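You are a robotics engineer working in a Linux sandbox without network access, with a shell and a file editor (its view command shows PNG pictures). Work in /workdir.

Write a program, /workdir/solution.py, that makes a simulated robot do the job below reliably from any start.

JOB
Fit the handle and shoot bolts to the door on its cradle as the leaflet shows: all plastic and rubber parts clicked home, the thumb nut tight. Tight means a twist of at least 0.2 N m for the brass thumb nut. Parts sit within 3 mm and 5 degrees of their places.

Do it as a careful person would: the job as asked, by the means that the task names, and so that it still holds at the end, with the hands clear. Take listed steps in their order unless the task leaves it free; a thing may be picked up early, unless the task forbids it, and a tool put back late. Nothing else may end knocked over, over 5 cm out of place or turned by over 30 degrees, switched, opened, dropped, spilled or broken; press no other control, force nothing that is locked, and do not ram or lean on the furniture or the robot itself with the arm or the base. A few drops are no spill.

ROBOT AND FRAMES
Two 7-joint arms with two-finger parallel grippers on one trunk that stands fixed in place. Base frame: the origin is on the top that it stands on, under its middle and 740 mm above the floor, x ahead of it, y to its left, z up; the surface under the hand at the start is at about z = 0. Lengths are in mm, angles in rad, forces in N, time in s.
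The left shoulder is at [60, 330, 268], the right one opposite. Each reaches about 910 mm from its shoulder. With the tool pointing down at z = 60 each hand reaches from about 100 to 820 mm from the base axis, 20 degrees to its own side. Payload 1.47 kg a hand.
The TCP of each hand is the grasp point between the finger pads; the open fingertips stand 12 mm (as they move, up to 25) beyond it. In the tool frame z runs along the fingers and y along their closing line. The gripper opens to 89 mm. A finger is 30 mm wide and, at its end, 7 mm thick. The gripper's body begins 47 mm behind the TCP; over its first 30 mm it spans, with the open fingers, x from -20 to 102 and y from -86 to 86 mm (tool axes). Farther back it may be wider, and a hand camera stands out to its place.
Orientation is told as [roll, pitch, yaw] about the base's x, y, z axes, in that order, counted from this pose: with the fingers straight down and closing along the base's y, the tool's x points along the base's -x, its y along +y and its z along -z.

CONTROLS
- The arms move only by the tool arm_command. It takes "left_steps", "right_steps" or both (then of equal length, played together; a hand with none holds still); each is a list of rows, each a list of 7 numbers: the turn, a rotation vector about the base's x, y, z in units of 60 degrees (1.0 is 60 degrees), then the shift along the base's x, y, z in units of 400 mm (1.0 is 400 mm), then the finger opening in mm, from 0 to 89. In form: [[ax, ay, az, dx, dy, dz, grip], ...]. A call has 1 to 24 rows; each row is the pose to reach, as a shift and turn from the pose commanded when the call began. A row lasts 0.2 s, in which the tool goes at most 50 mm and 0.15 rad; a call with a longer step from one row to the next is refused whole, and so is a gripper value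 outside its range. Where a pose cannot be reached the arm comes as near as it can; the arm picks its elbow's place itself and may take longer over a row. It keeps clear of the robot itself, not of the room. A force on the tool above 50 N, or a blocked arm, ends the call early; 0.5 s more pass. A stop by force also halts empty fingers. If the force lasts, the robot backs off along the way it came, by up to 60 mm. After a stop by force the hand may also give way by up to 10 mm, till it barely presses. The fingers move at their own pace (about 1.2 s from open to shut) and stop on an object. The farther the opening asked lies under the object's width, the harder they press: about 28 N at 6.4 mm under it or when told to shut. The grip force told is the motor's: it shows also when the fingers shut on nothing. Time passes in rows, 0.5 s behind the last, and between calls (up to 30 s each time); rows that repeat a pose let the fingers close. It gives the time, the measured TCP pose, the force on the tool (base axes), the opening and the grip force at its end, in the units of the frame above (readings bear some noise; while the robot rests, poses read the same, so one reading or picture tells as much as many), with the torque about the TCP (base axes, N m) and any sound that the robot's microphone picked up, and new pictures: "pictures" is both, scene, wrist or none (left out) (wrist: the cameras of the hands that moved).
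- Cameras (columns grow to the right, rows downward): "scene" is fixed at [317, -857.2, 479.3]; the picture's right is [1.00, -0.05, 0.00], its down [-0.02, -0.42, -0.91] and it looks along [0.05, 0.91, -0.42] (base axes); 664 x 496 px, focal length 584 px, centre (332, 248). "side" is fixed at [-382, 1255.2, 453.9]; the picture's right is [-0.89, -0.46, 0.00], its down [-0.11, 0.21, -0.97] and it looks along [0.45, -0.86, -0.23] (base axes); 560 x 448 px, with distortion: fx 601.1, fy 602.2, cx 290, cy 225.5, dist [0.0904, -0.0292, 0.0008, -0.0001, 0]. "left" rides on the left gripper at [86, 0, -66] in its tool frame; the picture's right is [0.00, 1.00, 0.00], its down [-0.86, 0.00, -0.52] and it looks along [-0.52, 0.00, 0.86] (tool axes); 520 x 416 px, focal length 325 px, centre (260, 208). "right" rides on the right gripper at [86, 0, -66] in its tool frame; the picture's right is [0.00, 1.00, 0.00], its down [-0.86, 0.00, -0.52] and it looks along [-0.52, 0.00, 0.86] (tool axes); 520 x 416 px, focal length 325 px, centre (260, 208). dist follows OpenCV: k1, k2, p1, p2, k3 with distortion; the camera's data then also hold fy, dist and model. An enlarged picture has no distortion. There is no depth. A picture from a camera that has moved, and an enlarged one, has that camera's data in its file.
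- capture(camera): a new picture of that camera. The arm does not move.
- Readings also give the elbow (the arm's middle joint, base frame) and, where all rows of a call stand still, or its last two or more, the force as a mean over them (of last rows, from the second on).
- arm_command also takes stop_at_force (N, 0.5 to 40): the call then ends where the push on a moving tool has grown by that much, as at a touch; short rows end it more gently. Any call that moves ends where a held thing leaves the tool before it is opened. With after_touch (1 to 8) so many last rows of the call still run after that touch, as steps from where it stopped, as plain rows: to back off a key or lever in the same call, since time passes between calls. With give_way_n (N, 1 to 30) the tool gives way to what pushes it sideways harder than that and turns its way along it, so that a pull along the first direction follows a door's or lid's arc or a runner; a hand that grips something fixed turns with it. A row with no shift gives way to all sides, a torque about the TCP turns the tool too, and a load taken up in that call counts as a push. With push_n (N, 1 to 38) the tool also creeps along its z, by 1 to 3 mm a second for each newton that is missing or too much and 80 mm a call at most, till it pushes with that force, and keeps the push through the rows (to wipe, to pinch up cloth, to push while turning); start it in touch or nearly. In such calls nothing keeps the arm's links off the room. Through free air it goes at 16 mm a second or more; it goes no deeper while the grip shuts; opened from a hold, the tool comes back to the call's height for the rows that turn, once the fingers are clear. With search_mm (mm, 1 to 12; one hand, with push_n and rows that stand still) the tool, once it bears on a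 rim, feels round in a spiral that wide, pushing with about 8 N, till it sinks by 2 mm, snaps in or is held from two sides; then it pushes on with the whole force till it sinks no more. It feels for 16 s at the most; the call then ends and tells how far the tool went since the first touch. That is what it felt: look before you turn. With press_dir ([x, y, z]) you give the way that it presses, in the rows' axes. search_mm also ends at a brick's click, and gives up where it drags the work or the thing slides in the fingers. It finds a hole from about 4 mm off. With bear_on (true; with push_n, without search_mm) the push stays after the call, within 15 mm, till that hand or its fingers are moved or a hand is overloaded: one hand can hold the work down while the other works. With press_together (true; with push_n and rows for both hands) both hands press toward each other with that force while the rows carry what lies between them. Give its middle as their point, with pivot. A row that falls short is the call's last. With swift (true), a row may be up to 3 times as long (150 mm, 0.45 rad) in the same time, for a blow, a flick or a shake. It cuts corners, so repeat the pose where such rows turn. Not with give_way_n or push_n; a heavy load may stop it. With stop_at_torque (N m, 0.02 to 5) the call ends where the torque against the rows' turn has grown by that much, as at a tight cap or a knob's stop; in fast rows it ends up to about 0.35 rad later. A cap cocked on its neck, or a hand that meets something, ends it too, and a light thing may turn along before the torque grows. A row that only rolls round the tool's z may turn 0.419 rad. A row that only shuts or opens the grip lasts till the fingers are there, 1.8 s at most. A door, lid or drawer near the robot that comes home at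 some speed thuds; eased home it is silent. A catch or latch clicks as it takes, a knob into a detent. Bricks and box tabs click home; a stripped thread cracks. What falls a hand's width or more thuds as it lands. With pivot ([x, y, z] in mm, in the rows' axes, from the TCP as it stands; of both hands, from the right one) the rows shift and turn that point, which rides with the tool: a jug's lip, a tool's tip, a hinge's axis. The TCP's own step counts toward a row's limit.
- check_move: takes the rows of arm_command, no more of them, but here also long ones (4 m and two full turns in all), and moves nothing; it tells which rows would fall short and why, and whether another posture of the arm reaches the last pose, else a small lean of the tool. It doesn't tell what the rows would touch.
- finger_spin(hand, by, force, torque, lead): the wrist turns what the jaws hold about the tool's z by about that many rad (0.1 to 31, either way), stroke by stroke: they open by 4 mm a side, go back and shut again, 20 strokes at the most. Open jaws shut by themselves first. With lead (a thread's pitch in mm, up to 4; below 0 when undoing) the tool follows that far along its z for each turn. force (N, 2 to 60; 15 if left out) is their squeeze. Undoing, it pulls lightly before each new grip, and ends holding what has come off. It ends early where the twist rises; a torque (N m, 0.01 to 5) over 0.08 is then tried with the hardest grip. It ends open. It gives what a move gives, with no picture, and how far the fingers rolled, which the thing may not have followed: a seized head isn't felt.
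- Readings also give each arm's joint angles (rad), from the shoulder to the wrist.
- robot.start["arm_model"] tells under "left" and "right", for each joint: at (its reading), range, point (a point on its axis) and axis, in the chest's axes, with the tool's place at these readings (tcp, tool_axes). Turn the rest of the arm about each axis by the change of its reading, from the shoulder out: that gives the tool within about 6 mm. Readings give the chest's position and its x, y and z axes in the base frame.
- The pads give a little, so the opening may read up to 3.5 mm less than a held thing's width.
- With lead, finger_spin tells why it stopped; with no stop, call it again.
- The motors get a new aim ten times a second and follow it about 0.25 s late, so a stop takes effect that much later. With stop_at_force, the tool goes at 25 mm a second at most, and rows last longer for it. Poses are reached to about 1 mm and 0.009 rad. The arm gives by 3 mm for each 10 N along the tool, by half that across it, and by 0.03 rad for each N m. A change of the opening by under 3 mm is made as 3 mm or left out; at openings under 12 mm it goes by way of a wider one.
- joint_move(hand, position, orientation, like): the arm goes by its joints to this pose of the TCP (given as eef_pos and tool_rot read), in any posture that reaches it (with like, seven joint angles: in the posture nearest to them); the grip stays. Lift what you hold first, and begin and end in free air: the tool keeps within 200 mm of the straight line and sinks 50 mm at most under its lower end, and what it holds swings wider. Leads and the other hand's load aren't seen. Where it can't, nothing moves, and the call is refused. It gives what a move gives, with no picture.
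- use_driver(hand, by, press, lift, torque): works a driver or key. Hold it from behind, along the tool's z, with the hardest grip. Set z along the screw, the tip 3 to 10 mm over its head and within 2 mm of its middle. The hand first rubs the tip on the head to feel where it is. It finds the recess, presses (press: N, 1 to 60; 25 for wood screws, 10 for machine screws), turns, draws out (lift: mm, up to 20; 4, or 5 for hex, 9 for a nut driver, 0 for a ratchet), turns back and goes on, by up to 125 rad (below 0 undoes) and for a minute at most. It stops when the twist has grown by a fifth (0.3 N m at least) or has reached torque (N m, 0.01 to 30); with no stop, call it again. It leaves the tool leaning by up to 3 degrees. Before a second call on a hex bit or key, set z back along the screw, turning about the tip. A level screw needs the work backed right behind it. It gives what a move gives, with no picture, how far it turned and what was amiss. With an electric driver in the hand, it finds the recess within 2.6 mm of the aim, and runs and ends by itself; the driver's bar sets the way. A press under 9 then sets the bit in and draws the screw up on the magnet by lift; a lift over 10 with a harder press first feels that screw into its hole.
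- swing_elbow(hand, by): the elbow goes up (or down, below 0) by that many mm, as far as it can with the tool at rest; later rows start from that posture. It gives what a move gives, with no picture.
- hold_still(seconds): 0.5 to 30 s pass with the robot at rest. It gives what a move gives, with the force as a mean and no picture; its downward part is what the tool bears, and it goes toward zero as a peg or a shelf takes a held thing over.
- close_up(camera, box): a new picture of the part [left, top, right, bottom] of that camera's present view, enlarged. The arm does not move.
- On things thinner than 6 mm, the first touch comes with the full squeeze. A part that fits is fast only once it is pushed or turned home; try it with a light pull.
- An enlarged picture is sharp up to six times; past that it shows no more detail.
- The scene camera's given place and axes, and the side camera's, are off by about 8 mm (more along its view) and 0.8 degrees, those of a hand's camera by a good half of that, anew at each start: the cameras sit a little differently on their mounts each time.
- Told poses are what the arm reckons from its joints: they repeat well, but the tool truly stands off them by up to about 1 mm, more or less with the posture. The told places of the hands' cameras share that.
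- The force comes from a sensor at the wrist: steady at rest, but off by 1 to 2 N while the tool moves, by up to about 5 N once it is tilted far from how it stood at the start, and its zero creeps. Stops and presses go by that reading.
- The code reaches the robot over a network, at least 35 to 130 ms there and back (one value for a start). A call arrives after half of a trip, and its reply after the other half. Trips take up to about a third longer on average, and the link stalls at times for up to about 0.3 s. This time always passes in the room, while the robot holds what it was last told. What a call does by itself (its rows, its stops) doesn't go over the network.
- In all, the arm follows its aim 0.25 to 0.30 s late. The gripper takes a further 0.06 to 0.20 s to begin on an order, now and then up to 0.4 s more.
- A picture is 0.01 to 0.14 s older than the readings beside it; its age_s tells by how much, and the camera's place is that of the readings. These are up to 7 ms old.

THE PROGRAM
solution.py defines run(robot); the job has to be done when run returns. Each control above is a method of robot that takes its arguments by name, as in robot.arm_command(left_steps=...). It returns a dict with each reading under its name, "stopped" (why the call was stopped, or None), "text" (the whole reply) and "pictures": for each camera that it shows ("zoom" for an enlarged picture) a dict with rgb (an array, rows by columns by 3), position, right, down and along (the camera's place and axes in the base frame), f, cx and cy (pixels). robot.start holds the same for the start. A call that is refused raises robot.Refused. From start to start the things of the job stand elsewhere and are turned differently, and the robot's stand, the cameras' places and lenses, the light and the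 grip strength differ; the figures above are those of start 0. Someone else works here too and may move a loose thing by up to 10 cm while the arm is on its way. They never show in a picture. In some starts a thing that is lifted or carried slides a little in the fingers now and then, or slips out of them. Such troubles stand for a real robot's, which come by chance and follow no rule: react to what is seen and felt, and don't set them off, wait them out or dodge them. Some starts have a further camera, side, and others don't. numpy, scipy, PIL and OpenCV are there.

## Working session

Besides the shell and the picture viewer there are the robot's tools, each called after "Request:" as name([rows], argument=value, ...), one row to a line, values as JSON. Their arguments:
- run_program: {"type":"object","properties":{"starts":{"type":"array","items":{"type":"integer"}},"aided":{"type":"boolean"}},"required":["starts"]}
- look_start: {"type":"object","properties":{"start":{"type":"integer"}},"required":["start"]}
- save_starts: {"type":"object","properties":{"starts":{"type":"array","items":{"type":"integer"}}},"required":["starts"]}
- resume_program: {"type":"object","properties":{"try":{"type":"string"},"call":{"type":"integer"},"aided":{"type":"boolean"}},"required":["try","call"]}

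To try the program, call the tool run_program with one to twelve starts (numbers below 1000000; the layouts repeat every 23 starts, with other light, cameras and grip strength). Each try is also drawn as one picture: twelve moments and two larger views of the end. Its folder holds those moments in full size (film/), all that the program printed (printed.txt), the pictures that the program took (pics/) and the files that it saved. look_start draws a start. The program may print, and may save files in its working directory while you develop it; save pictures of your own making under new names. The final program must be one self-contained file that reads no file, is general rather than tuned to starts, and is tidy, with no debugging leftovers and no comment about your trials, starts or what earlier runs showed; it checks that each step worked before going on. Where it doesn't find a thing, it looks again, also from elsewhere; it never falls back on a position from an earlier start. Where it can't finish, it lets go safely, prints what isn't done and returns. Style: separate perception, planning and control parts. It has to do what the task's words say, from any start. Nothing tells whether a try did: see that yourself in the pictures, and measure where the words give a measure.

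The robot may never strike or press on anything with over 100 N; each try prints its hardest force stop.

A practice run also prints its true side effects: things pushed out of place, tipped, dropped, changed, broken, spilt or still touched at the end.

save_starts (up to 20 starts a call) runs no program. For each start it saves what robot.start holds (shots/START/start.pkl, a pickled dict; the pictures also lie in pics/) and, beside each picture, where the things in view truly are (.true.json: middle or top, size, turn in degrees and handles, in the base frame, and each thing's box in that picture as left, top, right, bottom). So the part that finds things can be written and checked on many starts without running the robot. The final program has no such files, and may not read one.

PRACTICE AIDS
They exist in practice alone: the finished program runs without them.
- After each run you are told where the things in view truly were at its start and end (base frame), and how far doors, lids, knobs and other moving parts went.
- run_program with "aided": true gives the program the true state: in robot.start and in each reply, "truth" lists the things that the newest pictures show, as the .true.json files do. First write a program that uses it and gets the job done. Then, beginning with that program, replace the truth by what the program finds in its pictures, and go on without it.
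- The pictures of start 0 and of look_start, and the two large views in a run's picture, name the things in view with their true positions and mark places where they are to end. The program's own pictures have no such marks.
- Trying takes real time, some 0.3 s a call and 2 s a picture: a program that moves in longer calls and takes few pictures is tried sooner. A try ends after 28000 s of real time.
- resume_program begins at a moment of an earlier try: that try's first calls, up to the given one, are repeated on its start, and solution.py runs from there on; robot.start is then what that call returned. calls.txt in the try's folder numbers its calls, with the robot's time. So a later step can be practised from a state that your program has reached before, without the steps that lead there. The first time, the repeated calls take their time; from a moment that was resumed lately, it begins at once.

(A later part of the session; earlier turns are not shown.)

```bash
cd /workdir && cat src/30_fit.py src/35_bench.py
```

```text
# ======================================================================================
# Perception
# ======================================================================================

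class View:
    """A picture with its camera's pose, and the bodies of the hand that stand in its way."""

    def __init__(self, picture, camera, correction=None, blockers=None):
        self.camera = camera
        axes = np.c_[picture["right"], picture["down"], picture["along"]]
        self.told = pose(Rotation.from_matrix(axes).as_matrix(), picture["position"])
        self.pose = self.told if correction is None else self.told @ correction
        self.f, self.centre = picture["f"], np.array([picture["cx"], picture["cy"]]) - 0.5
        self.rgb = picture["rgb"]
        self.size = np.array(self.rgb.shape[1::-1])
        self.blockers = blockers or Solids()
        self._blurred, self._fields = {}, {}

    @property
    def eye(self):
        return self.pose[:3, 3]

    def project(self, points):
        local = (points - self.eye) @ self.pose[:3, :3]
        return self.centre + self.f * local[..., :2] / np.maximum(local[..., 2:], 1e-3)

    def rays(self, pixels):
        flat = (np.atleast_2d(pixels) - self.centre) / self.f
        return unit(np.c_[flat, np.ones(len(flat))] @ self.pose[:3, :3].T)

    def on_level(self, pixels, z):
        rays = self.rays(pixels)
        return self.eye + rays * (z - self.eye[2]) / np.minimum(rays[:, 2:], -0.05)

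    def covers(self, points, border=3):
        pixels = self.project(points)
        return ((pixels > border) & (pixels < self.size - 1 - border)).all(axis=-1)

    def pixel_size(self, point):
        return max(float((point - self.eye) @ self.pose[:3, 2]), 1.0) / self.f

    def colours(self, points, blur=0.8):
        """The colours at these points in space, from a picture smoothed over so many pixels."""
        level = int(np.clip(round(2 * np.log2(blur / 0.8)), 0, 7))
        if level not in self._blurred:
            self._blurred[level] = cv2.GaussianBlur(self.rgb.astype(np.float32), (0, 0), 0.8 * 2 ** (level / 2))
        pixels = self.project(points).astype(np.float32).reshape(len(points), -1, 2)
        values = cv2.remap(self._blurred[level], pixels, None, cv2.INTER_LINEAR, borderMode=cv2.BORDER_REPLICATE)
        return values.reshape(*points.shape[:-1], 3)

    def shrunk(self, scale):
        """The picture at a smaller scale, and where the hand leaves it free."""
        size = np.maximum(np.round(self.size * scale).astype(int), 8)
        small = cv2.resize(self.rgb.astype(np.float32), size, interpolation=cv2.INTER_AREA)
        free = np.ones(small.shape[:2], np.uint8)
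        for _, corners in self.blockers.bodies:
            outline = np.clip((self.project(corners) + 0.5) * size / self.size - 0.5, -1e4, 1e4)
            cv2.fillConvexPoly(free, cv2.convexHull(np.round(outline).astype(np.int32)), 0)
        return small, cv2.erode(free, np.ones((5, 5)))

    def edge_field(self, scale):
        """For each pixel of the shrunk picture, the edge there as a vector at twice its angle."""
        scale = min(1.12 ** round(np.log(scale) / np.log(1.12)), 1.0)
        if scale not in self._fields:
            small, free = self.shrunk(scale)
            small = cv2.GaussianBlur(small, (0, 0), 0.7)
            slope = cv2.Sobel(small, -1, 1, 0) + 1j * cv2.Sobel(small, -1, 0, 1)
            field = np.square(slope).sum(axis=2) / np.square(8 * (small.mean(axis=2) + 50))
            field *= free / (np.abs(field) + 0.04 ** 2)
            self._fields[scale] = np.dstack([field.real, field.imag]).astype(np.float32)
        return self._fields[scale]


Fit = namedtuple("Fit", "pose score seen")
Fit.__doc__ = "A pose, the share of the edges in sight that the pictures confirm, and their count."


def edges_in_sight(shape, T, view, others=None):
    """Edge points of a shape at pose T that a view should show, with their tangents."""
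    eye = apply(inverse(T), view.eye)
    points, tangents = shape.edges(eye)
    shown = ~shape.solids.hide(points, eye, -0.12)
    points, tangents = apply(T, points[shown]), tangents[shown] @ T[:3, :3].T
    shown = view.covers(points) & (np.abs((tangents * unit(points - view.eye)).sum(axis=1)) < 0.96)
    points, tangents = points[shown], tangents[shown]
    shown = ~view.blockers.hide(points, view.eye, 0.4)
    if others is not None:
        shown &= ~others.hide(points, view.eye, -0.2)
    return points[shown], tangents[shown]


def find_edges(view, points, tangents, reach):
    """Looks across each edge point, within a reach, for the likeliest step in colour.

    Returns the directions looked in, the offsets found and how clear each step is (0 to 1).
    """
    pixel = view.pixel_size(points.mean(axis=0))
    pitch = max(reach / 8, 0.6 * pixel)
    half = max(int(round(reach / pitch)), 2) + 2
    offsets = np.arange(-half, half + 1) * pitch
    across = unit(np.cross(tangents, points - view.eye))
    along = np.array([-1.0, 0.0, 1.0]) * max(1.3 * pixel, 0.3)
    grid = (points[:, None, None] + offsets[None, :, None, None] * across[:, None, None]
            + along[None, None, :, None] * tangents[:, None, None])
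    blur = max(0.8, 0.8 * pitch / pixel)
    colours = view.colours(grid, blur)
    profile = colours.mean(axis=2)
    slope = np.linalg.norm(profile[:, 2:] - profile[:, :-2], axis=2) / (2 * pitch / pixel)
    drift = np.linalg.norm(colours[:, 1:-1, 2] - colours[:, 1:-1, 0], axis=2) / (2 * along[2] / pixel)
    slope = np.maximum(slope - drift, 0) * np.hypot(blur, 1.0) / (profile[:, 1:-1].mean(axis=2) + 50)
    peak = (slope[:, 1:-1] >= slope[:, :-2]) & (slope[:, 1:-1] > slope[:, 2:])
    clarity = slope[:, 1:-1] ** 2 / (slope[:, 1:-1] ** 2 + 0.045 ** 2)
    merit = peak * clarity * slope[:, 1:-1] ** 0.3 * np.exp(-(offsets[2:-2] / offsets[-3]) ** 2)
    rows, best = np.arange(len(points)), merit.argmax(axis=1)
    before, top, after = (slope[rows, best + k] for k in range(3))
    between = np.clip(0.5 * (before - after) / np.minimum(before - 2 * top + after, -1e-9), -0.5, 0.5)
    return across, offsets[2:-2][best] + between * pitch, (peak * clarity)[rows, best]


def fit(shape, T, views, slack, reaches=(3.0, 1.5, 0.8, 0.4), others=None, frame=None):
    """Moves a shape from pose T till its edges lie on those in the pictures.

    slack tells how far the pose may be off T: three turns, then three shifts, about and along
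    the axes of a frame (if left out, those of the base frame, laid through the shape's origin).
    """
    start = frame = pose(position=T[:3, 3]) if frame is None else frame
    basis = np.kron(np.eye(2), start[:3, :3])
    prior = basis @ np.diag(1 / np.square(slack)) @ basis.T
    within, score, seen = inverse(frame) @ T, 0.0, 0
    for reach in np.repeat(reaches, 2):
        found = []
        for view in views:
            points, tangents = edges_in_sight(shape, T, view, others)
            if len(points):
                floor = max(0.12, 0.6 * view.pixel_size(T[:3, 3]))
                found.append((points, *find_edges(view, points, tangents, reach), np.full(len(points), floor)))
        if sum(len(f[0]) for f in found) < 8:
            return Fit(T, 0.0, 0)
        points, across, offsets, clarity, floor = (np.concatenate(column) for column in zip(*found))
        jacobian = np.c_[np.cross(points - frame[:3, 3], across), across]
        drift, step = difference(frame, start), np.zeros(6)
        for share in (1.0, 0.6, 0.4, 0.3):
            scale = np.maximum(share * reach, floor)
            weights = clarity / (1 + ((offsets - jacobian @ step) / scale) ** 2) ** 2 / (2 * scale) ** 2
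            weights *= min(1.0, 60 / len(points))  # the errors along an edge don't average out
            step = np.linalg.solve(jacobian.T @ (weights[:, None] * jacobian) + prior,
                                   jacobian.T @ (weights * offsets) - prior @ drift)
        frame = moved(frame, step)
        T = frame @ within
        misses = (offsets - jacobian @ step) / np.maximum(2 * floor, 0.35)
        score, seen = float(np.mean(clarity * np.exp(-misses ** 2))), len(points)
    return Fit(T, score, seen)


def grid(centre, half_x, half_y, cell):
    """Level points around a centre."""
    xs, ys = (np.arange(-round(half / cell), round(half / cell) + 1) * cell for half in (half_x, half_y))
    return np.stack(np.meshgrid(xs, ys, [0.0]), axis=-1).reshape(-1, 3) + centre


def search(shape, guesses, view, shifts, cell, count):
    """Tries a shape at each guessed pose with each shift; gives the poses that match a view best."""
    field = view.edge_field(view.pixel_size(guesses[0][:3, 3] + shifts.mean(axis=0)) / cell)
    scale = np.array(field.shape[1::-1]) / view.size
    lens = np.c_[np.r_[np.diag(view.f * scale), [(0, 0)]], np.r_[(view.centre + 0.5) * scale - 0.5, 1]]
    lens = lens @ view.pose[:3, :3].T
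    batches = np.array_split((shifts @ lens.T).astype(np.float32), len(shifts) // 600 + 1)
    matches = []
    for T in guesses:
        eye = apply(inverse(T), view.eye)
        points, tangents = shape.edges(eye)
        chosen = np.linspace(0, len(points) - 1, min(len(points), 200)).astype(int)
        chosen = chosen[~shape.solids.hide(points[chosen], eye, -0.12)]
        points, tangents = apply(T, points[chosen]), tangents[chosen] @ T[:3, :3].T
        along = (view.project(points + tangents) - view.project(points)) @ (1, 1j)
        weights = -along ** 2 / (np.abs(along) + 1e-6) / np.abs(along).sum()
        weights = np.c_[weights.real, weights.imag].ravel().astype(np.float32)
        seen, scores = (lens @ (points - view.eye).T).astype(np.float32), []
        for batch in batches:
            u, v, w = (seen[k] + batch[:, k:k + 1] for k in range(3))
            scores.append(cv2.remap(field, u / w, v / w, cv2.INTER_NEAREST).reshape(len(batch), -1) @ weights)
        scores = np.concatenate(scores)
        for _ in range(min(count, 3)):
            best = scores.argmax()
            matches.append((scores[best], shifted(T, shifts[best])))
            good = np.flatnonzero(scores > 0.3 * scores[best])
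            scores[good[np.abs(shifts[good] - shifts[best]).max(axis=1) < 8 * cell]] = -1
    corners, distinct = shape.solids.corners[::5], []
    for score, T in sorted(matches, key=lambda match: -match[0]):
        if score < 0 or len(distinct) == count:
            break
        if all(np.abs(apply(T, corners) - apply(other, corners)).max() > 5 * cell for other in distinct):
            distinct.append(T)
    return distinct


def mount_from(sightings):
    """How a camera truly sits on its hand, from (view, pose) sightings of a thing flat on the bench.

    Gives the thing's pose as well, and by how many mm the sightings disagree.
    """
    def misfits(p):
        correction, thing = pose(turn(p[:3]), p[3:6]), at(p[6], p[7], 0, p[8])
        errors = [difference(view.told @ correction @ inverse(view.pose) @ T, thing) for view, T in sightings]
        return np.r_[np.ravel(np.array(errors) / (0.004, 0.004, 0.002, 0.5, 0.5, 0.7)), p[:3] / 0.01, p[3:6] / 8]

    T = sightings[0][1]
    solution = least_squares(misfits, np.r_[np.zeros(6), T[:2, 3], yaw_of(T)], loss="soft_l1", x_scale="jac")
    p, spread = solution.x, np.abs(solution.fun[:-6].reshape(-1, 6)[:, 3:]).max() * 0.6
    return pose(turn(p[:3]), p[3:6]), at(*p[6:8], 0, p[8]), spread


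def mount_correction(sightings):
    """The same from sightings of the door, which is fitted anew in each view from where they all put it."""
    views = [view for view, _ in sightings]
    for reaches in ((3, 1.5, 0.8), *[(2, 1, 0.6)] * 3):
        correction, door, _ = mount_from(sightings)
        for view in views:
            view.pose = view.told @ correction
        fits = [fit(DOOR, door, [view], (0.006, 0.006, 0.006, 1.5, 1.5, 1.5), reaches) for view in views]
        sightings = [(view, found.pose) for view, found in zip(views, fits)]
    correction, door, spread = mount_from(sightings)
    return correction, door, spread if sorted(found.score for found in fits)[-3] > 0.42 else np.inf


FLAT = (0.001, 0.001, 0.05, 6, 6, 0.5)
RESTING = (0.015, 0.015, 0.2, 3, 3, 0.2)
FREE = (0.3, 0.3, 0.3, 4, 4, 4)


def tones(colours):
    """Redness, yellowness and lightness, on scales that don't depend on the exposure."""
    red, green, blue = np.moveaxis(np.log(colours + 5.0), -1, 0)
    return np.stack([red - green, green - blue, np.log(colours.mean(axis=-1) + 5)], axis=-1)


def outline_share(kind, T, view, others=None):
    """The share of a part's outline along which a view shows its colour inside and another outside."""
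    points, tangents = edges_in_sight(kind.shape, T, view, others)
    step = unit(np.cross(tangents, points - view.eye)) * max(1.0, 2.3 * view.pixel_size(T[:3, 3]))
    body = kind.shape.solids.placed(T)
    ahead, behind = (body.hide(2 * (points + k * step) - view.eye, view.eye) for k in (1, -1))
    rim = ahead != behind
    if rim.sum() < 6:
        return 0.0
    inward = np.where(ahead[rim, None], step[rim], -step[rim])
    inside, outside = (tones(view.colours(points[rim] + k * inward)) for k in (1, -1))
    distinct = np.linalg.norm(inside - outside, axis=1) > 0.13
    inside[:, 2] -= outside[:, 2]
    return float(np.mean(distinct & np.all((inside > kind.colour.low) & (inside < kind.colour.high), axis=1)))


def blobs(kind, view, count):
    """Pixels where something of a part's size and colour stands out from its ground, the clearest first."""
    cell = kind.radius / 6
    small, free = view.shrunk(min(view.pixel_size(view.on_level(view.size / 2, 10)[0]) / cell, 1.0))
    ground = cv2.medianBlur(np.clip(small, 0, 255).astype(np.uint8), 25)
    tone = tones(cv2.GaussianBlur(small, (0, 0), 1.6))
    tone[..., 2] -= tones(ground)[..., 2]
    fits = np.all((tone > np.subtract(kind.colour.low, 0.08)) & (tone < np.add(kind.colour.high, 0.08)), axis=2)
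    tone[..., :2] -= tones(ground)[..., :2]
    response = np.maximum(tone @ kind.colour.contrast, 0).astype(np.float32) * fits
    response = (cv2.GaussianBlur(response, (0, 0), 2.0) - cv2.GaussianBlur(response, (0, 0), 6.0)) * free
    rows, columns = np.nonzero((response > 0.07) & (response == cv2.dilate(response, np.ones((9, 9)))))
    order = np.argsort(-response[rows, columns])[:count]
    return (np.c_[columns, rows][order] + 0.5) * view.size / small.shape[1::-1] - 0.5


def best_fit(shape, poses, views, slack, reaches, others=None):
    fits = [fit(shape, T, views, slack, reaches, others) for T in poses]
    return max(fits, key=lambda f: f.score * f.seen / (f.seen + 25), default=Fit(np.eye(4), 0.0, 0))


def likeliest(kind, poses, views, slack, reaches, others):
    """Of the fits of a part that begin at some poses, the one that edges, colour and room bear out best."""
    def weight(found):
        share = np.mean([outline_share(kind, found.pose, view, others) for view in views])
        sunk = np.mean(others.clearance(apply(found.pose, kind.shape.points)) < -1.5)
        shown = found.seen / (found.seen + 2 * kind.radius * len(views))
        return found.score * (0.6 + share) * shown * max(1 - 5 * sunk, 0.6)

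    return max((fit(kind.shape, T, views, slack, reaches, others) for T in poses), key=weight)


def find_flat(shape, views, centre, half_x, half_y, yaws, others=None, cell=3.0):
    """Looks in a region of the bench for a thing that stands flat."""
    poses = []
    for view in views:
        shifts = grid((0, 0, 0), half_x, half_y, cell)
        shifts = shifts[view.covers(shifts + centre, -100)]
        if len(shifts):
            poses += search(shape, [at(*centre, yaw) for yaw in yaws], view, shifts, cell, 2)
    return best_fit(shape, poses, views, FLAT, (2 * cell, cell, 1.5, 0.8), others)


def find_door(view, centre, half_x, half_y):
    """Looks for the door around a point, allowing for a camera that sits off its told place."""
    guesses = [at(*centre, yaw) for yaw in np.arange(-4, 5) * 0.05]
    poses = search(DOOR, guesses, view, grid((0, 0, 0), half_x, half_y, 4.0), 4.0, 2)
    return best_fit(DOOR, poses, [view], (0.03, 0.03, 0.05, 8, 8, 15), (8, 5, 3, 1.5, 0.8))


def guesses_at(kind, rests, view, pixel, ground):
    """Poses of a part whose middle shows at a pixel, for each way to lie on the ground."""
    step = min(0.26, 5 / kind.radius)
    placed = [(T, view.on_level(pixel, ground + apply(T, kind.middle)[2])[0]) for T in rests]
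    return [shifted(spun, (x, y, ground)) for T, (x, y, _) in placed for spun in kind.spun(T, step)]


def merit(kind, T, views, others):
    """How well the views that show a place bear out a part there, by its edges and by its colour."""
    marks, others = [(0.0, 1e-3)], others.near(apply(T, kind.middle), kind.radius + 100)
    for view in views:
        if view.covers(apply(T, kind.middle)):
            poses = search(kind.shape, [T], view, grid((0, 0, 0), 7, 7, 1.0), 1.0, 1)
            found = best_fit(kind.shape, poses, [view], RESTING, (1.5,), others)
            share = outline_share(kind, found.pose, view, others)
            marks.append((found.score * share * min(found.seen / 70, 1), found.seen))
    marks, weights = np.transpose(marks)
    return float(np.average(marks, weights=weights))


def pose_from_one(kind, hint, view, others):
    """The pose of a part that lies in a usual way near a hinted pose, from a close view."""
    cell, poses = max(kind.radius / 40, 0.7), [hint]
    pixel, shifts = view.project(apply(hint, kind.middle)), grid((0, 0, 0), 18 * cell, 18 * cell, cell)
    levels, counts = np.unique(others.level_under(apply(hint, kind.shape.points) + 8 * Z).round(), return_counts=True)
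    for ground in levels[np.argsort(-counts)[:3]]:
        poses += search(kind.shape, guesses_at(kind, kind.rests, view, pixel, ground), view, shifts, cell, 3)
    return likeliest(kind, poses, [view], RESTING, (3, 1.5, 0.8, 0.4), others)


def pose_from_two(kind, hints, views, others):
    """The pose of a part that lies in any way near the first of some hinted poses, from two close views."""
    point, cell = apply(hints[0], kind.middle), max(kind.radius / 30, 0.7)
    tilts = np.radians({BOLT: (0, 6, 12, 20), WASHER: (0, 15, 30, 45)}.get(kind, np.arange(0, 181, 22.5)))
    rests = [kind.lying(tilt, azimuth) for tilt in tilts for azimuth in (
        np.arange(0, 2 * PI / kind.folds, 0.45 / max(np.sin(tilt), 0.05)) if kind.folds else [PI / 2])]
    guesses = [shifted(T, point - apply(T, kind.middle))
               for rest in rests for T in kind.spun(rest, min(0.26, 7 / kind.radius))]
    poses = list(hints)
    for first, second in (views, views[::-1]):
        ray = unit(point - first.eye)
        along = (np.arange(-25, 26)[:, None, None] * cell * ray + grid((0, 0, 0), cell, cell, cell)).reshape(-1, 3)
        for T in search(kind.shape, guesses, first, grid((0, 0, 0), 12 * cell, 12 * cell, cell), cell, 6):
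            poses += search(kind.shape, [T], second, along, cell, 1)
    return likeliest(kind, poses, views, FREE, (4 * cell, 2.5 * cell, 1.5 * cell, 0.5), others)


def pose_in_hand(kind, T, tool, view):
    """The pose of a held part that was gripped at T, but may have slid between the fingers.

    One view hardly tells how far off the part is, so a slide is taken to go down and out of the fingers.
    """
    closing, ray = tool[:3, 1], T[:3, 3] - view.eye
    ray = unit(ray - (ray @ closing) * closing)
    pads = pose(np.c_[np.cross(closing, ray), closing, ray], apply(tool, (0, 0, 18)))
    fall = unit(tool[:3, 2] - Z) @ pads[:3, :3]

    def slide(distance_seen):
        """The shift, in the axes of the pads, that shows as so long across the view."""
        beyond = max(distance_seen * np.sign(fall[0]) - 1.3, 0)
        return np.array([distance_seen, 0, beyond * fall[2] / max(abs(fall[0]), 0.5)])

    def settle(guess, turning):
        found = fit(kind.shape, guess, [view], (0.015, turning, 0.015, 1.5, 1, 1.2), (2.5, 1.2, 0.5),
                    frame=pose(pads[:3, :3], (guess @ inverse(T) @ pads)[:3, 3]))
        shift = (inverse(pads) @ found.pose @ inverse(T) @ pads)[:3, 3]
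        return found._replace(pose=shifted(found.pose, (slide(shift[0])[2] - shift[2]) * ray))

    def weight(found):
        way = distance(found.pose @ inverse(T) @ pads, pads)
        share = outline_share(kind, found.pose, view)
        return found.score * np.sqrt(found.seen) * (0.6 + share) / (1 + (way / 25) ** 2)

    firm = settle(T, 0.03)
    if firm.score > 0.55 and kind.misfit(firm.pose, T) < 1.8:
        return firm
    guesses = [pads @ pose(turn(a * Y), aside * Y) @ inverse(pads) @ T
               for a in np.arange(-8, 9) * 0.08 for aside in (-1.2, 0, 1.2)]
    shifts = np.array([slide(way) for way in np.arange(-14, 15) * 0.7]) @ pads[:3, :3].T
    slid = max((settle(guess, 0.1) for guess in [firm.pose] + search(kind.shape, guesses, view, shifts, 0.7, 5)),
               key=weight)
    return slid if weight(slid) > 1.2 * weight(firm) else firm


def seat_as_seen(seat, anchor, views, others):
    """A seat, shifted to where the views show the thing that it belongs to."""
    found = fit(anchor.shape, anchor.pose, views, (0.002, 0.002, 0.01 if anchor.kind is None else 0.03, 1.5, 1.5, 0.3),
                (3, 1.5, 0.8, 0.4), others)
    shift = (found.pose @ inverse(anchor.pose) @ seat - seat)[:3, 3] * (1, 1, 0)
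    return shifted(seat, shift) if found.score > 0.25 and found.seen > 20 and np.linalg.norm(shift) < 5 else seat


class Thing:
    """A shape at a pose. A part has a kind, and is loose till it is fitted."""

    def __init__(self, shape, T, kind=None, score=1.0):
        self.shape, self.pose, self.kind, self.score = shape, T, kind, score
        self.loose = kind is not None
        self.views = []  # close views that show the part where it is now
        self.failures = 0

    @property
    def middle(self):
        return apply(self.pose, self.kind.middle if self.kind else (0, 0, 0))

    @property
    def solids(self):
        return self.shape.solids.placed(self.pose)


class Bench:
    """What is known of the things on the bench."""

    def __init__(self):
        self.things, self.dismissed = [], []
        self.door = self.cradle = self.board = None
        self.foreign = robot_room() + unexplored_room()

    def add(self, *arguments):
        self.things.append(Thing(*arguments))
        return self.things[-1]

    def fitted(self, kind):
        return [t for t in self.things if t.kind is kind and not t.loose]

    def sightings(self, kind):
        """The loose parts of a kind that may be there, the surest first."""
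        return sorted((t for t in self.things if t.kind is kind and t.loose), key=lambda t: -t.score)

    def loose(self, kinds=KINDS):
        """The surest sightings, as many of each kind as are still to be fitted."""
        return [t for kind in kinds for t in self.sightings(kind)[:kind.count - len(self.fitted(kind))]]

    def solids(self, without=(), loose=True):
        things = [t for t in self.things if not t.loose] + (self.loose() if loose else [])
        return Solids(body for t in things if t not in without for body in t.solids.bodies) + self.foreign

    def in_work_place(self, points):
        """Which points lie on this job's stretch of the bench, clear of the things that aren't part of it."""
        offsets = points[:, 1] - self.cradle.pose[1, 3]
        clear = self.foreign.clearance(points * (1, 1, 0) + 10 * Z) > 4
        return clear & (offsets > -610) & (offsets < 520) & (points[:, 0] > -40)

    def dismiss(self, part):
        self.things.remove(part)
        self.dismissed.append(part)

    def _rivals(self, kind, middle):
        """The sightings that can't be true if a part of this kind has its middle there."""
        return [t for t in self.things if t.kind and (t.kind is kind or max(kind.radius, t.kind.radius) < 35)
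                and np.linalg.norm(t.middle - middle) < 0.6 * min(kind.radius + t.kind.radius, 50)]

    def drop_doubles(self, part):
        doubles = [t for t in self._rivals(part.kind, part.middle) if t.loose and t is not part and t.score < 0.5]
        doubles += [t for t in self.sightings(part.kind) if t is not part and np.linalg.norm(t.middle - part.middle) < 8]
        self.things = [t for t in self.things if t not in doubles]

    def _on_mark(self, point):
        """Whether a label or a hole lies there that can pass for a part."""
        marks = [apply(self.cradle.pose, (59, y, 0)) for y in range(-24, 25, 12)]
        marks += [apply(self.door.pose, (SPINDLE_X, 0, 0))]
        marks += [apply(self.board.pose, (30, 54, 0))] if self.board else []
        return any(np.linalg.norm((mark - point)[:2]) < 13 for mark in marks)

    def note(self, kind, T, views, others):
        """Takes a sighting of a part, unless something surer is known to be there."""
        middle = apply(T, kind.middle)
        usual = abs(T[2, 2] - kind.rests[0][2, 2]) < 0.2
        doubts = sum(t.kind is kind and np.linalg.norm(t.middle - middle) < 15 for t in self.dismissed)
        score = merit(kind, T, views, others) * (1.0 if usual else 0.75) * 0.5 ** (doubts + self._on_mark(middle))
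        rivals = self._rivals(kind, middle)
        if score > 0.17 and all(t.loose and t.score < score for t in rivals):
            self.things = [t for t in self.things if t not in rivals]
            self.add(kind.shape, T, kind, score)

    def find_fixtures(self, views):
        """Finds the things that stand still around the cradle."""
        x, y, _ = self.cradle.pose[:3, 3]
        self.foreign = robot_room() + next_bench_room().placed(at(y=y))
        square, others = (-0.05, 0, 0.05), self.solids()
        for centre, half_y in (((570, y - 40, 0), 200), ((540, y + 800, 0), 250)):
            found = find_flat(LEAFLET, views, centre, 90, half_y, np.arange(-3, 4) * 0.04, cell=4.0)
            if found.score > 0.3:
                self.foreign += LEAFLET.solids.placed(found.pose)
            else:
                self.foreign += LEAFLET.solids.placed(at(530, centre[1]))
        found = find_flat(OTHER_KIT, views, (x + 30, y + 600, 0), 120, 170, square)
        if found.score > 0.35:
            self.foreign += other_kit_room().placed(found.pose)
        found = find_flat(BOARD, views, (x + 20, y - 320, 0), 100, 120, square, others)
        if found.score > 0.3:
            self.board = self.add(BOARD, found.pose)
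        found = find_flat(RACK, views, (330, y + 310, 0), 230, 120, np.arange(-12, 13) * 0.05, others)
        if found.score > 0.3:
            self.add(RACK, found.pose)

    def _blob_poses(self, kind, view, fixed):
        """Poses of a small part that may explain the spots of its colour in a view."""
        raised, tried = fixed.placed(at(z=6)), 0
        for pixel in blobs(kind, view, 60):
            point = raised.first_hit(view.on_level(pixel, 6), view.eye)
            known = [t for t in self.things if t.kind and t.score > 0.55
                     and np.linalg.norm(view.project(t.middle) - pixel) * view.pixel_size(t.middle) < 11]
            if known or not self.in_work_place(point)[0] or tried >= kind.count + 7:
                continue
            tried, cell = tried + 1, max(view.pixel_size(point[0]), 0.9)
            near = fixed.near(point[0], 110)
            guesses = guesses_at(kind, kind.rests, view, pixel, near.level_under(point[0]))
            poses = search(kind.shape, guesses, view, grid((0, 0, 0), kind.radius / 2, kind.radius / 2, cell), cell, 3)
            yield best_fit(kind.shape, poses, [view], RESTING, (2.5, 1.2), near)

    def _edge_poses(self, kind, view, fixed, levels, rests):
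        """Poses of a part that match the edges anywhere in a view."""
        cell = float(np.clip(kind.radius / 10, 1.2, 3.0))
        corners = view.on_level(view.size * np.array([(0.5, 0.5), (0, 0), (1, 1)]), 0)
        half = min(np.linalg.norm(corners[1:] - corners[0], axis=1).max(), 450)
        coarse = grid(corners[0], half, half, 5 * cell)
        coarse = coarse[self.in_work_place(coarse)]
        ground = fixed.level_under(coarse + 90 * Z)
        for level in levels:
            shifts = coarse[(np.abs(ground - level) < 13) & view.covers(coarse + level * Z, 5)] - corners[0]
            shifts = (shifts[:, None] + grid((0, 0, 0), 2 * cell, 2 * cell, cell)).reshape(-1, 3)
            guesses = [shifted(T, corners[0] + level * Z)
                       for rest in rests for T in kind.spun(rest, 2 * cell / kind.radius)]
            for T in search(kind.shape, guesses, view, shifts, cell, 2 * kind.count + 2) if len(shifts) else ():
                yield fit(kind.shape, T, [view], (0.02, 0.02, 0.1, 6, 6, 0.5), (2 * cell, cell, 1.2), fixed)

    def scan(self, views, kinds, thorough=False):
        """Notes the loose parts of these kinds that the views show."""
        fixed = self.solids(loose=False)
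        for rack in [t for t in self.things if t.shape is RACK and BOLT in kinds]:
            for y in (-23, 23):
                poses = [rack.pose @ at(0, y, 17.1, yaw) @ at(-BOLT.middle[0]) for yaw in (0, PI)]
                self.note(BOLT, best_fit(BOLT.shape, poses, views, FLAT, (5, 3, 1.5, 0.8)).pose, views, fixed)
        for kind, view in itertools.product(kinds, views):
            wanting = len([t for t in self.loose([kind]) if t.score > 0.4]) + len(self.fitted(kind)) < kind.count
            fits = [self._blob_poses(kind, view, fixed)] if kind in SMALL_KINDS else []
            if wanting and thorough:
                levels = (0, 17, CRADLE_TOP + 20) if kind is BOLT else (0, BOARD_TOP, CRADLE_TOP + 2)
                fits.append(self._edge_poses(kind, view, fixed, levels, kind.rests))
            elif wanting and not fits:
                fits.append(self._edge_poses(kind, view, fixed, (17 if kind is BOLT else 0,), kind.rests[:1]))
            for found in itertools.chain(*fits):
                if found.score > 0.3 and found.seen > 25:
                    self.note(kind, found.pose, views, fixed)
```

```bash
cd /workdir && sed -n 296,308p src/70_job.py; python dev/v.py 28 7 87 290 1 | cut -c1-220 | head -80; cat dev/trace.py
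```

```text
            if berth.anchor:
                seat = self.seat_in_sight(part, seat, berth.anchor, [view])
            held = self.load[2]
            if not part.kind.folds:
                seat = pose(align((grip.tool @ held)[:3, 2], seat[:3, 2]) @ (grip.tool @ held)[:3, :3], seat[:3, 3])
            target = shifted(seat @ inverse(held), nearer * unit(np.cross(grip.tool[:3, 1], Z)))
            if self.lower(hand, target, grip):
                break
            hand.rise(25)
        else:
            raise Trouble(f"the {part.kind.name} did not go into its place")
        self.let_go(grip.opening)
        lying = shifted(seat, (berth.perch - berth.release) * Z)
  scan 1.6s: bolt 0.66 [345,404,19] t0; bolt 0.76 [332,447,19] t0; crank 0.65 [606,406,8] t0; guide 0.60 [357,-119,24] t0; guide 0.70 [521,-193,7] t90; guide 0.73 [411,-317,7] t90; guide 0.53 [101,-211,7] t90; clip 0.85 
114 == fit_parts handle (B[260.1 125.9 12.0 y-89.9 t0.0])
  scan 1.4s: bolt 0.66 [345,404,19] t0; bolt 0.76 [332,447,19] t0; crank 0.65 [606,406,8] t0; guide 0.60 [357,-119,24] t0; guide 0.70 [521,-193,7] t90; guide 0.73 [411,-317,7] t90; guide 0.53 [101,-211,7] t90; clip 0.85 
  scan 1.5s: bolt 0.66 [345,404,19] t0; bolt 0.76 [332,447,19] t0; crank 0.65 [606,406,8] t0; guide 0.60 [357,-119,24] t0; guide 0.70 [521,-193,7] t90; guide 0.73 [411,-317,7] t90; guide 0.53 [101,-211,7] t90; clip 0.85 
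  scan 1.0s: bolt 0.66 [345,404,19] t0; bolt 0.76 [332,447,19] t0; crank 0.65 [606,406,8] t0; guide 0.60 [357,-119,24] t0; guide 0.70 [521,-193,7] t90; guide 0.73 [411,-317,7] t90; guide 0.53 [101,-211,7] t90; clip 0.85 
  scan 1.0s: bolt 0.66 [345,404,19] t0; bolt 0.76 [332,447,19] t0; crank 0.65 [606,406,8] t0; guide 0.60 [357,-119,24] t0; guide 0.70 [521,-193,7] t90; guide 0.73 [411,-317,7] t90; guide 0.53 [101,-211,7] t90; clip 0.85 
  scan 3.8s: bolt 0.66 [345,404,19] t0; bolt 0.76 [332,447,19] t0; crank 0.65 [606,406,8] t0; guide 0.60 [357,-119,24] t0; guide 0.70 [521,-193,7] t90; guide 0.73 [411,-317,7] t90; guide 0.53 [101,-211,7] t90; clip 0.85 
  scan 4.0s: bolt 0.66 [345,404,19] t0; bolt 0.76 [332,447,19] t0; crank 0.65 [606,406,8] t0; guide 0.60 [357,-119,24] t0; guide 0.70 [521,-193,7] t90; guide 0.73 [411,-317,7] t90; guide 0.53 [101,-211,7] t90; clip 0.85 
  scan 3.2s: bolt 0.66 [345,404,19] t0; bolt 0.76 [332,447,19] t0; crank 0.65 [606,406,8] t0; guide 0.60 [357,-119,24] t0; guide 0.70 [521,-193,7] t90; guide 0.73 [411,-317,7] t90; guide 0.53 [101,-211,7] t90; clip 0.85 
  scan 4.6s: bolt 0.66 [345,404,19] t0; bolt 0.76 [332,447,19] t0; crank 0.65 [606,406,8] t0; guide 0.60 [357,-119,24] t0; guide 0.70 [521,-193,7] t90; guide 0.73 [411,-317,7] t90; guide 0.53 [101,-211,7] t90; clip 0.85 
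  scan 5.5s: bolt 0.66 [345,404,19] t0; bolt 0.76 [332,447,19] t0; crank 0.65 [606,406,8] t0; guide 0.60 [357,-119,24] t0; guide 0.70 [521,-193,7] t90; guide 0.73 [411,-317,7] t90; guide 0.53 [101,-211,7] t90; clip 0.85 
  scan 5.2s: bolt 0.66 [345,404,19] t0; bolt 0.76 [332,447,19] t0; crank 0.65 [606,406,8] t0; guide 0.60 [357,-119,24] t0; guide 0.70 [521,-193,7] t90; guide 0.73 [411,-317,7] t90; guide 0.53 [101,-211,7] t90; clip 0.85 
  scan 3.1s: bolt 0.66 [345,404,19] t0; bolt 0.76 [332,447,19] t0; crank 0.65 [606,406,8] t0; guide 0.60 [357,-119,24] t0; guide 0.70 [521,-193,7] t90; guide 0.73 [411,-317,7] t90; guide 0.53 [101,-211,7] t90; clip 0.85 
  scan 3.6s: bolt 0.66 [345,404,19] t0; bolt 0.76 [332,447,19] t0; crank 0.65 [606,406,8] t0; guide 0.60 [357,-119,24] t0; guide 0.70 [521,-193,7] t90; guide 0.73 [411,-317,7] t90; guide 0.53 [101,-211,7] t90; clip 0.85 
  scan 4.2s: bolt 0.66 [345,404,19] t0; bolt 0.76 [332,447,19] t0; crank 0.65 [606,406,8] t0; guide 0.60 [357,-119,24] t0; guide 0.70 [521,-193,7] t90; guide 0.73 [411,-317,7] t90; guide 0.53 [101,-211,7] t90; clip 0.85 
  scan 4.3s: bolt 0.66 [345,404,19] t0; bolt 0.76 [332,447,19] t0; crank 0.65 [606,406,8] t0; guide 0.60 [357,-119,24] t0; guide 0.70 [521,-193,7] t90; guide 0.73 [411,-317,7] t90; guide 0.53 [101,-211,7] t90; clip 0.85 
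  scan 4.8s: bolt 0.66 [345,404,19] t0; bolt 0.76 [332,447,19] t0; crank 0.65 [606,406,8] t0; guide 0.60 [357,-119,24] t0; guide 0.70 [521,-193,7] t90; guide 0.73 [411,-317,7] t90; guide 0.53 [101,-211,7] t90; clip 0.85 
  scan 3.0s: bolt 0.66 [345,404,19] t0; bolt 0.76 [332,447,19] t0; crank 0.65 [606,406,8] t0; guide 0.60 [357,-119,24] t0; guide 0.70 [521,-193,7] t90; guide 0.73 [411,-317,7] t90; guide 0.53 [101,-211,7] t90; clip 0.85 
263 == inspect handle@[504.3 520.8 0.0 y94.0 t0.0]
  > pose_from_one Fit([504.5 520.6 0.0 y94.2 t0.2] s0.64 n198) f055 share (0.99) misfit 0.5
  < journey (1.90 Grip(l [504.3 520.4 78.5 y-175.8 t179.8] w8/24 room15.0 hold[0.0, 0.0, 53.0]) Grip(l [260.1 125.8 90.9 y0.1 t180.0] w8/17 room44.1 hold[0.0, 0.0, 53.0] -> [260.1 125.9 12.5 y-89.9 t0.0])) 0.5s
  > fit Fit([504.5 520.5 0.0 y94.7 t0.2] s0.66 n356) f056 share (0.77) misfit 0.8
#176 t287.0 arm_c  l 504.1,520.3,145.1 0.002,-0.002,0.088 F0.1,-0.2,-0.7 g0.0/23 STOP 2 (left hand): the held thing left the tool
288 == recover left
289 the left hand did not get there: stopped in row 2 (left hand): the held thing left the tool; the commanded pose is now the measured one
289 == inspect handle@[504.4 520.3 -24.6 y95.0 t0.2]
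VERBOSE=True
def _fmt(v):
    if isinstance(v,Fit): return 'Fit(%s s%.2f n%d)'%(_fmt(v.pose),v.score,v.seen)
    if isinstance(v,Grip): return 'Grip(%s %s w%.0f/%.0f room%.1f hold%s -> %s)'%(v.hand.name[0],_fmt(v.tool),v.width,v.opening,v.room,apply(inverse(v.part)@v.tool,fingertip(v.width)*Z).round(1).tolist(),_fmt(v.part))
    if isinstance(v,np.ndarray) and v.shape==(4,4): return '[%.1f %.1f %.1f y%.1f t%.1f]'%(*v[:3,3],np.degrees(yaw_of(v)),np.degrees(angle(v[:3,2],Z)))
    if isinstance(v,np.ndarray): return str(v.round(1).tolist())
    if isinstance(v,Thing): return '%s@%s'%(v.kind.name if v.kind else 'thing',_fmt(v.pose))
    if isinstance(v,(Kind,Hand)): return v.name
    if isinstance(v,float): return '%.2f'%v
    if isinstance(v,Berth): return 'B'+_fmt(v.pose)
    if isinstance(v,(tuple,list)): return '('+' '.join(_fmt(x) for x in v[:4])+')'
    if isinstance(v,(View,Solids,Shape,Planner,dict)): return '.'
    return str(v)
_depth=[0]; _pics=[0]
def _draw(view,shape,T,others,tag):
    im=np.clip(view.rgb,0,255).astype(np.uint8).copy()
    P,t=edges_in_sight(shape,T,view,others)
    for u in view.project(P): cv2.circle(im,tuple(int(v) for v in u*16),10,(0,255,0),-1,cv2.LINE_AA,4)
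    _pics[0]+=1; name='f%03d_%s'%(_pics[0],tag); cv2.imwrite(name+'.jpg',im[...,::-1]); return name
def _wrapf(name,getargs):
    f=globals()[name]
    def g(*a,**k):
        _depth[0]+=1
        try: r=f(*a,**k)
        finally: _depth[0]-=1
        if _depth[0]==0 or name=='fit' and _depth[0]==100:
            shape,T,views,others=getargs(*a,**k); tag=''
            if isinstance(r,Fit):
                tag=' '.join(_draw(v,shape,r.pose,others,name) for v in views[:2])
                kinds=[q for q in KINDS if q.shape is shape]
                if kinds: tag+=' share '+_fmt([outline_share(kinds[0],r.pose,v,others) for v in views[:2]])+' misfit %.1f'%kinds[0].misfit(r.pose,T)
            print('  >',name,_fmt(T),'=',_fmt(r),tag)
        return r
    globals()[name]=g
_wrapf('fit',lambda shape,T,views,slack,reaches=None,others=None,frame=None:(shape,T,views,others))
_wrapf('best_fit',lambda shape,poses,views,slack,reaches,others=None:(shape,poses[0] if poses else np.eye(4),views,others))
_wrapf('pose_from_one',lambda kind,hint,view,others:(kind.shape,hint,[view],others))
_wrapf('pose_from_two',lambda kind,hints,views,others:(kind.shape,hints[0],views,others))
_wrapf('pose_in_hand',lambda kind,T,tool,view:(kind.shape,T,[view],None))
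_wrapf('find_door',lambda view,c,a,b:(DOOR,at(*c),[view],None))
def _wrapm(cls,name,quiet=False,after=None):
    f=getattr(cls,name)
    def g(self,*a,**k):
        t=_tm.process_time()
        if not quiet: print('==',name,*map(_fmt,a))
        _depth[0]+=quiet
        try: r=f(self,*a,**k)
        finally: _depth[0]-=quiet
        if r is not None and not quiet or name in('journey','placement','touch','shove'): print('  <',name,_fmt(r),'%.1fs'%(_tm.process_time()-t))
        if after: after(self,_tm.process_time()-t)
        return r
    setattr(cls,name,g)
def _show(b,t): print('  scan %.1fs:'%t,'; '.join('%s%s %.2f %s t%.0f'%('' if p in b.loose() else '?',p.kind.name,p.score,p.middle.round().astype(int).tolist(),np.degrees(angle(p.pose[:3,2],Z))) for p in b.things if p.kind and p.loose))
_wrapm(Bench,'scan',True,_show)
for _n in('journey','placement','touch','shove'): _wrapm(Planner,_n,True)
for _n in('calibrate','inspect','pick','place','recover','make_room','shove','lower'): _wrapm(Worker,_n)
for _n in('fit_parts','seat_under','press','tighten','try_twist','carry_door','clear_cradle'): _wrapm(Fitter,_n)
_mc=mount_correction
def mount_correction(s):
    r=_mc(s); print('  mount',np.degrees(turn_vector(r[0][:3,:3])),r[0][:3,3],_fmt(r[1]),'spread %.2f'%r[2]); return r
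_sas=seat_as_seen
def seat_as_seen(seat,*a):
    r=_sas(seat,*a); print('  seat shift',(r-seat)[:3,3]); return r
```

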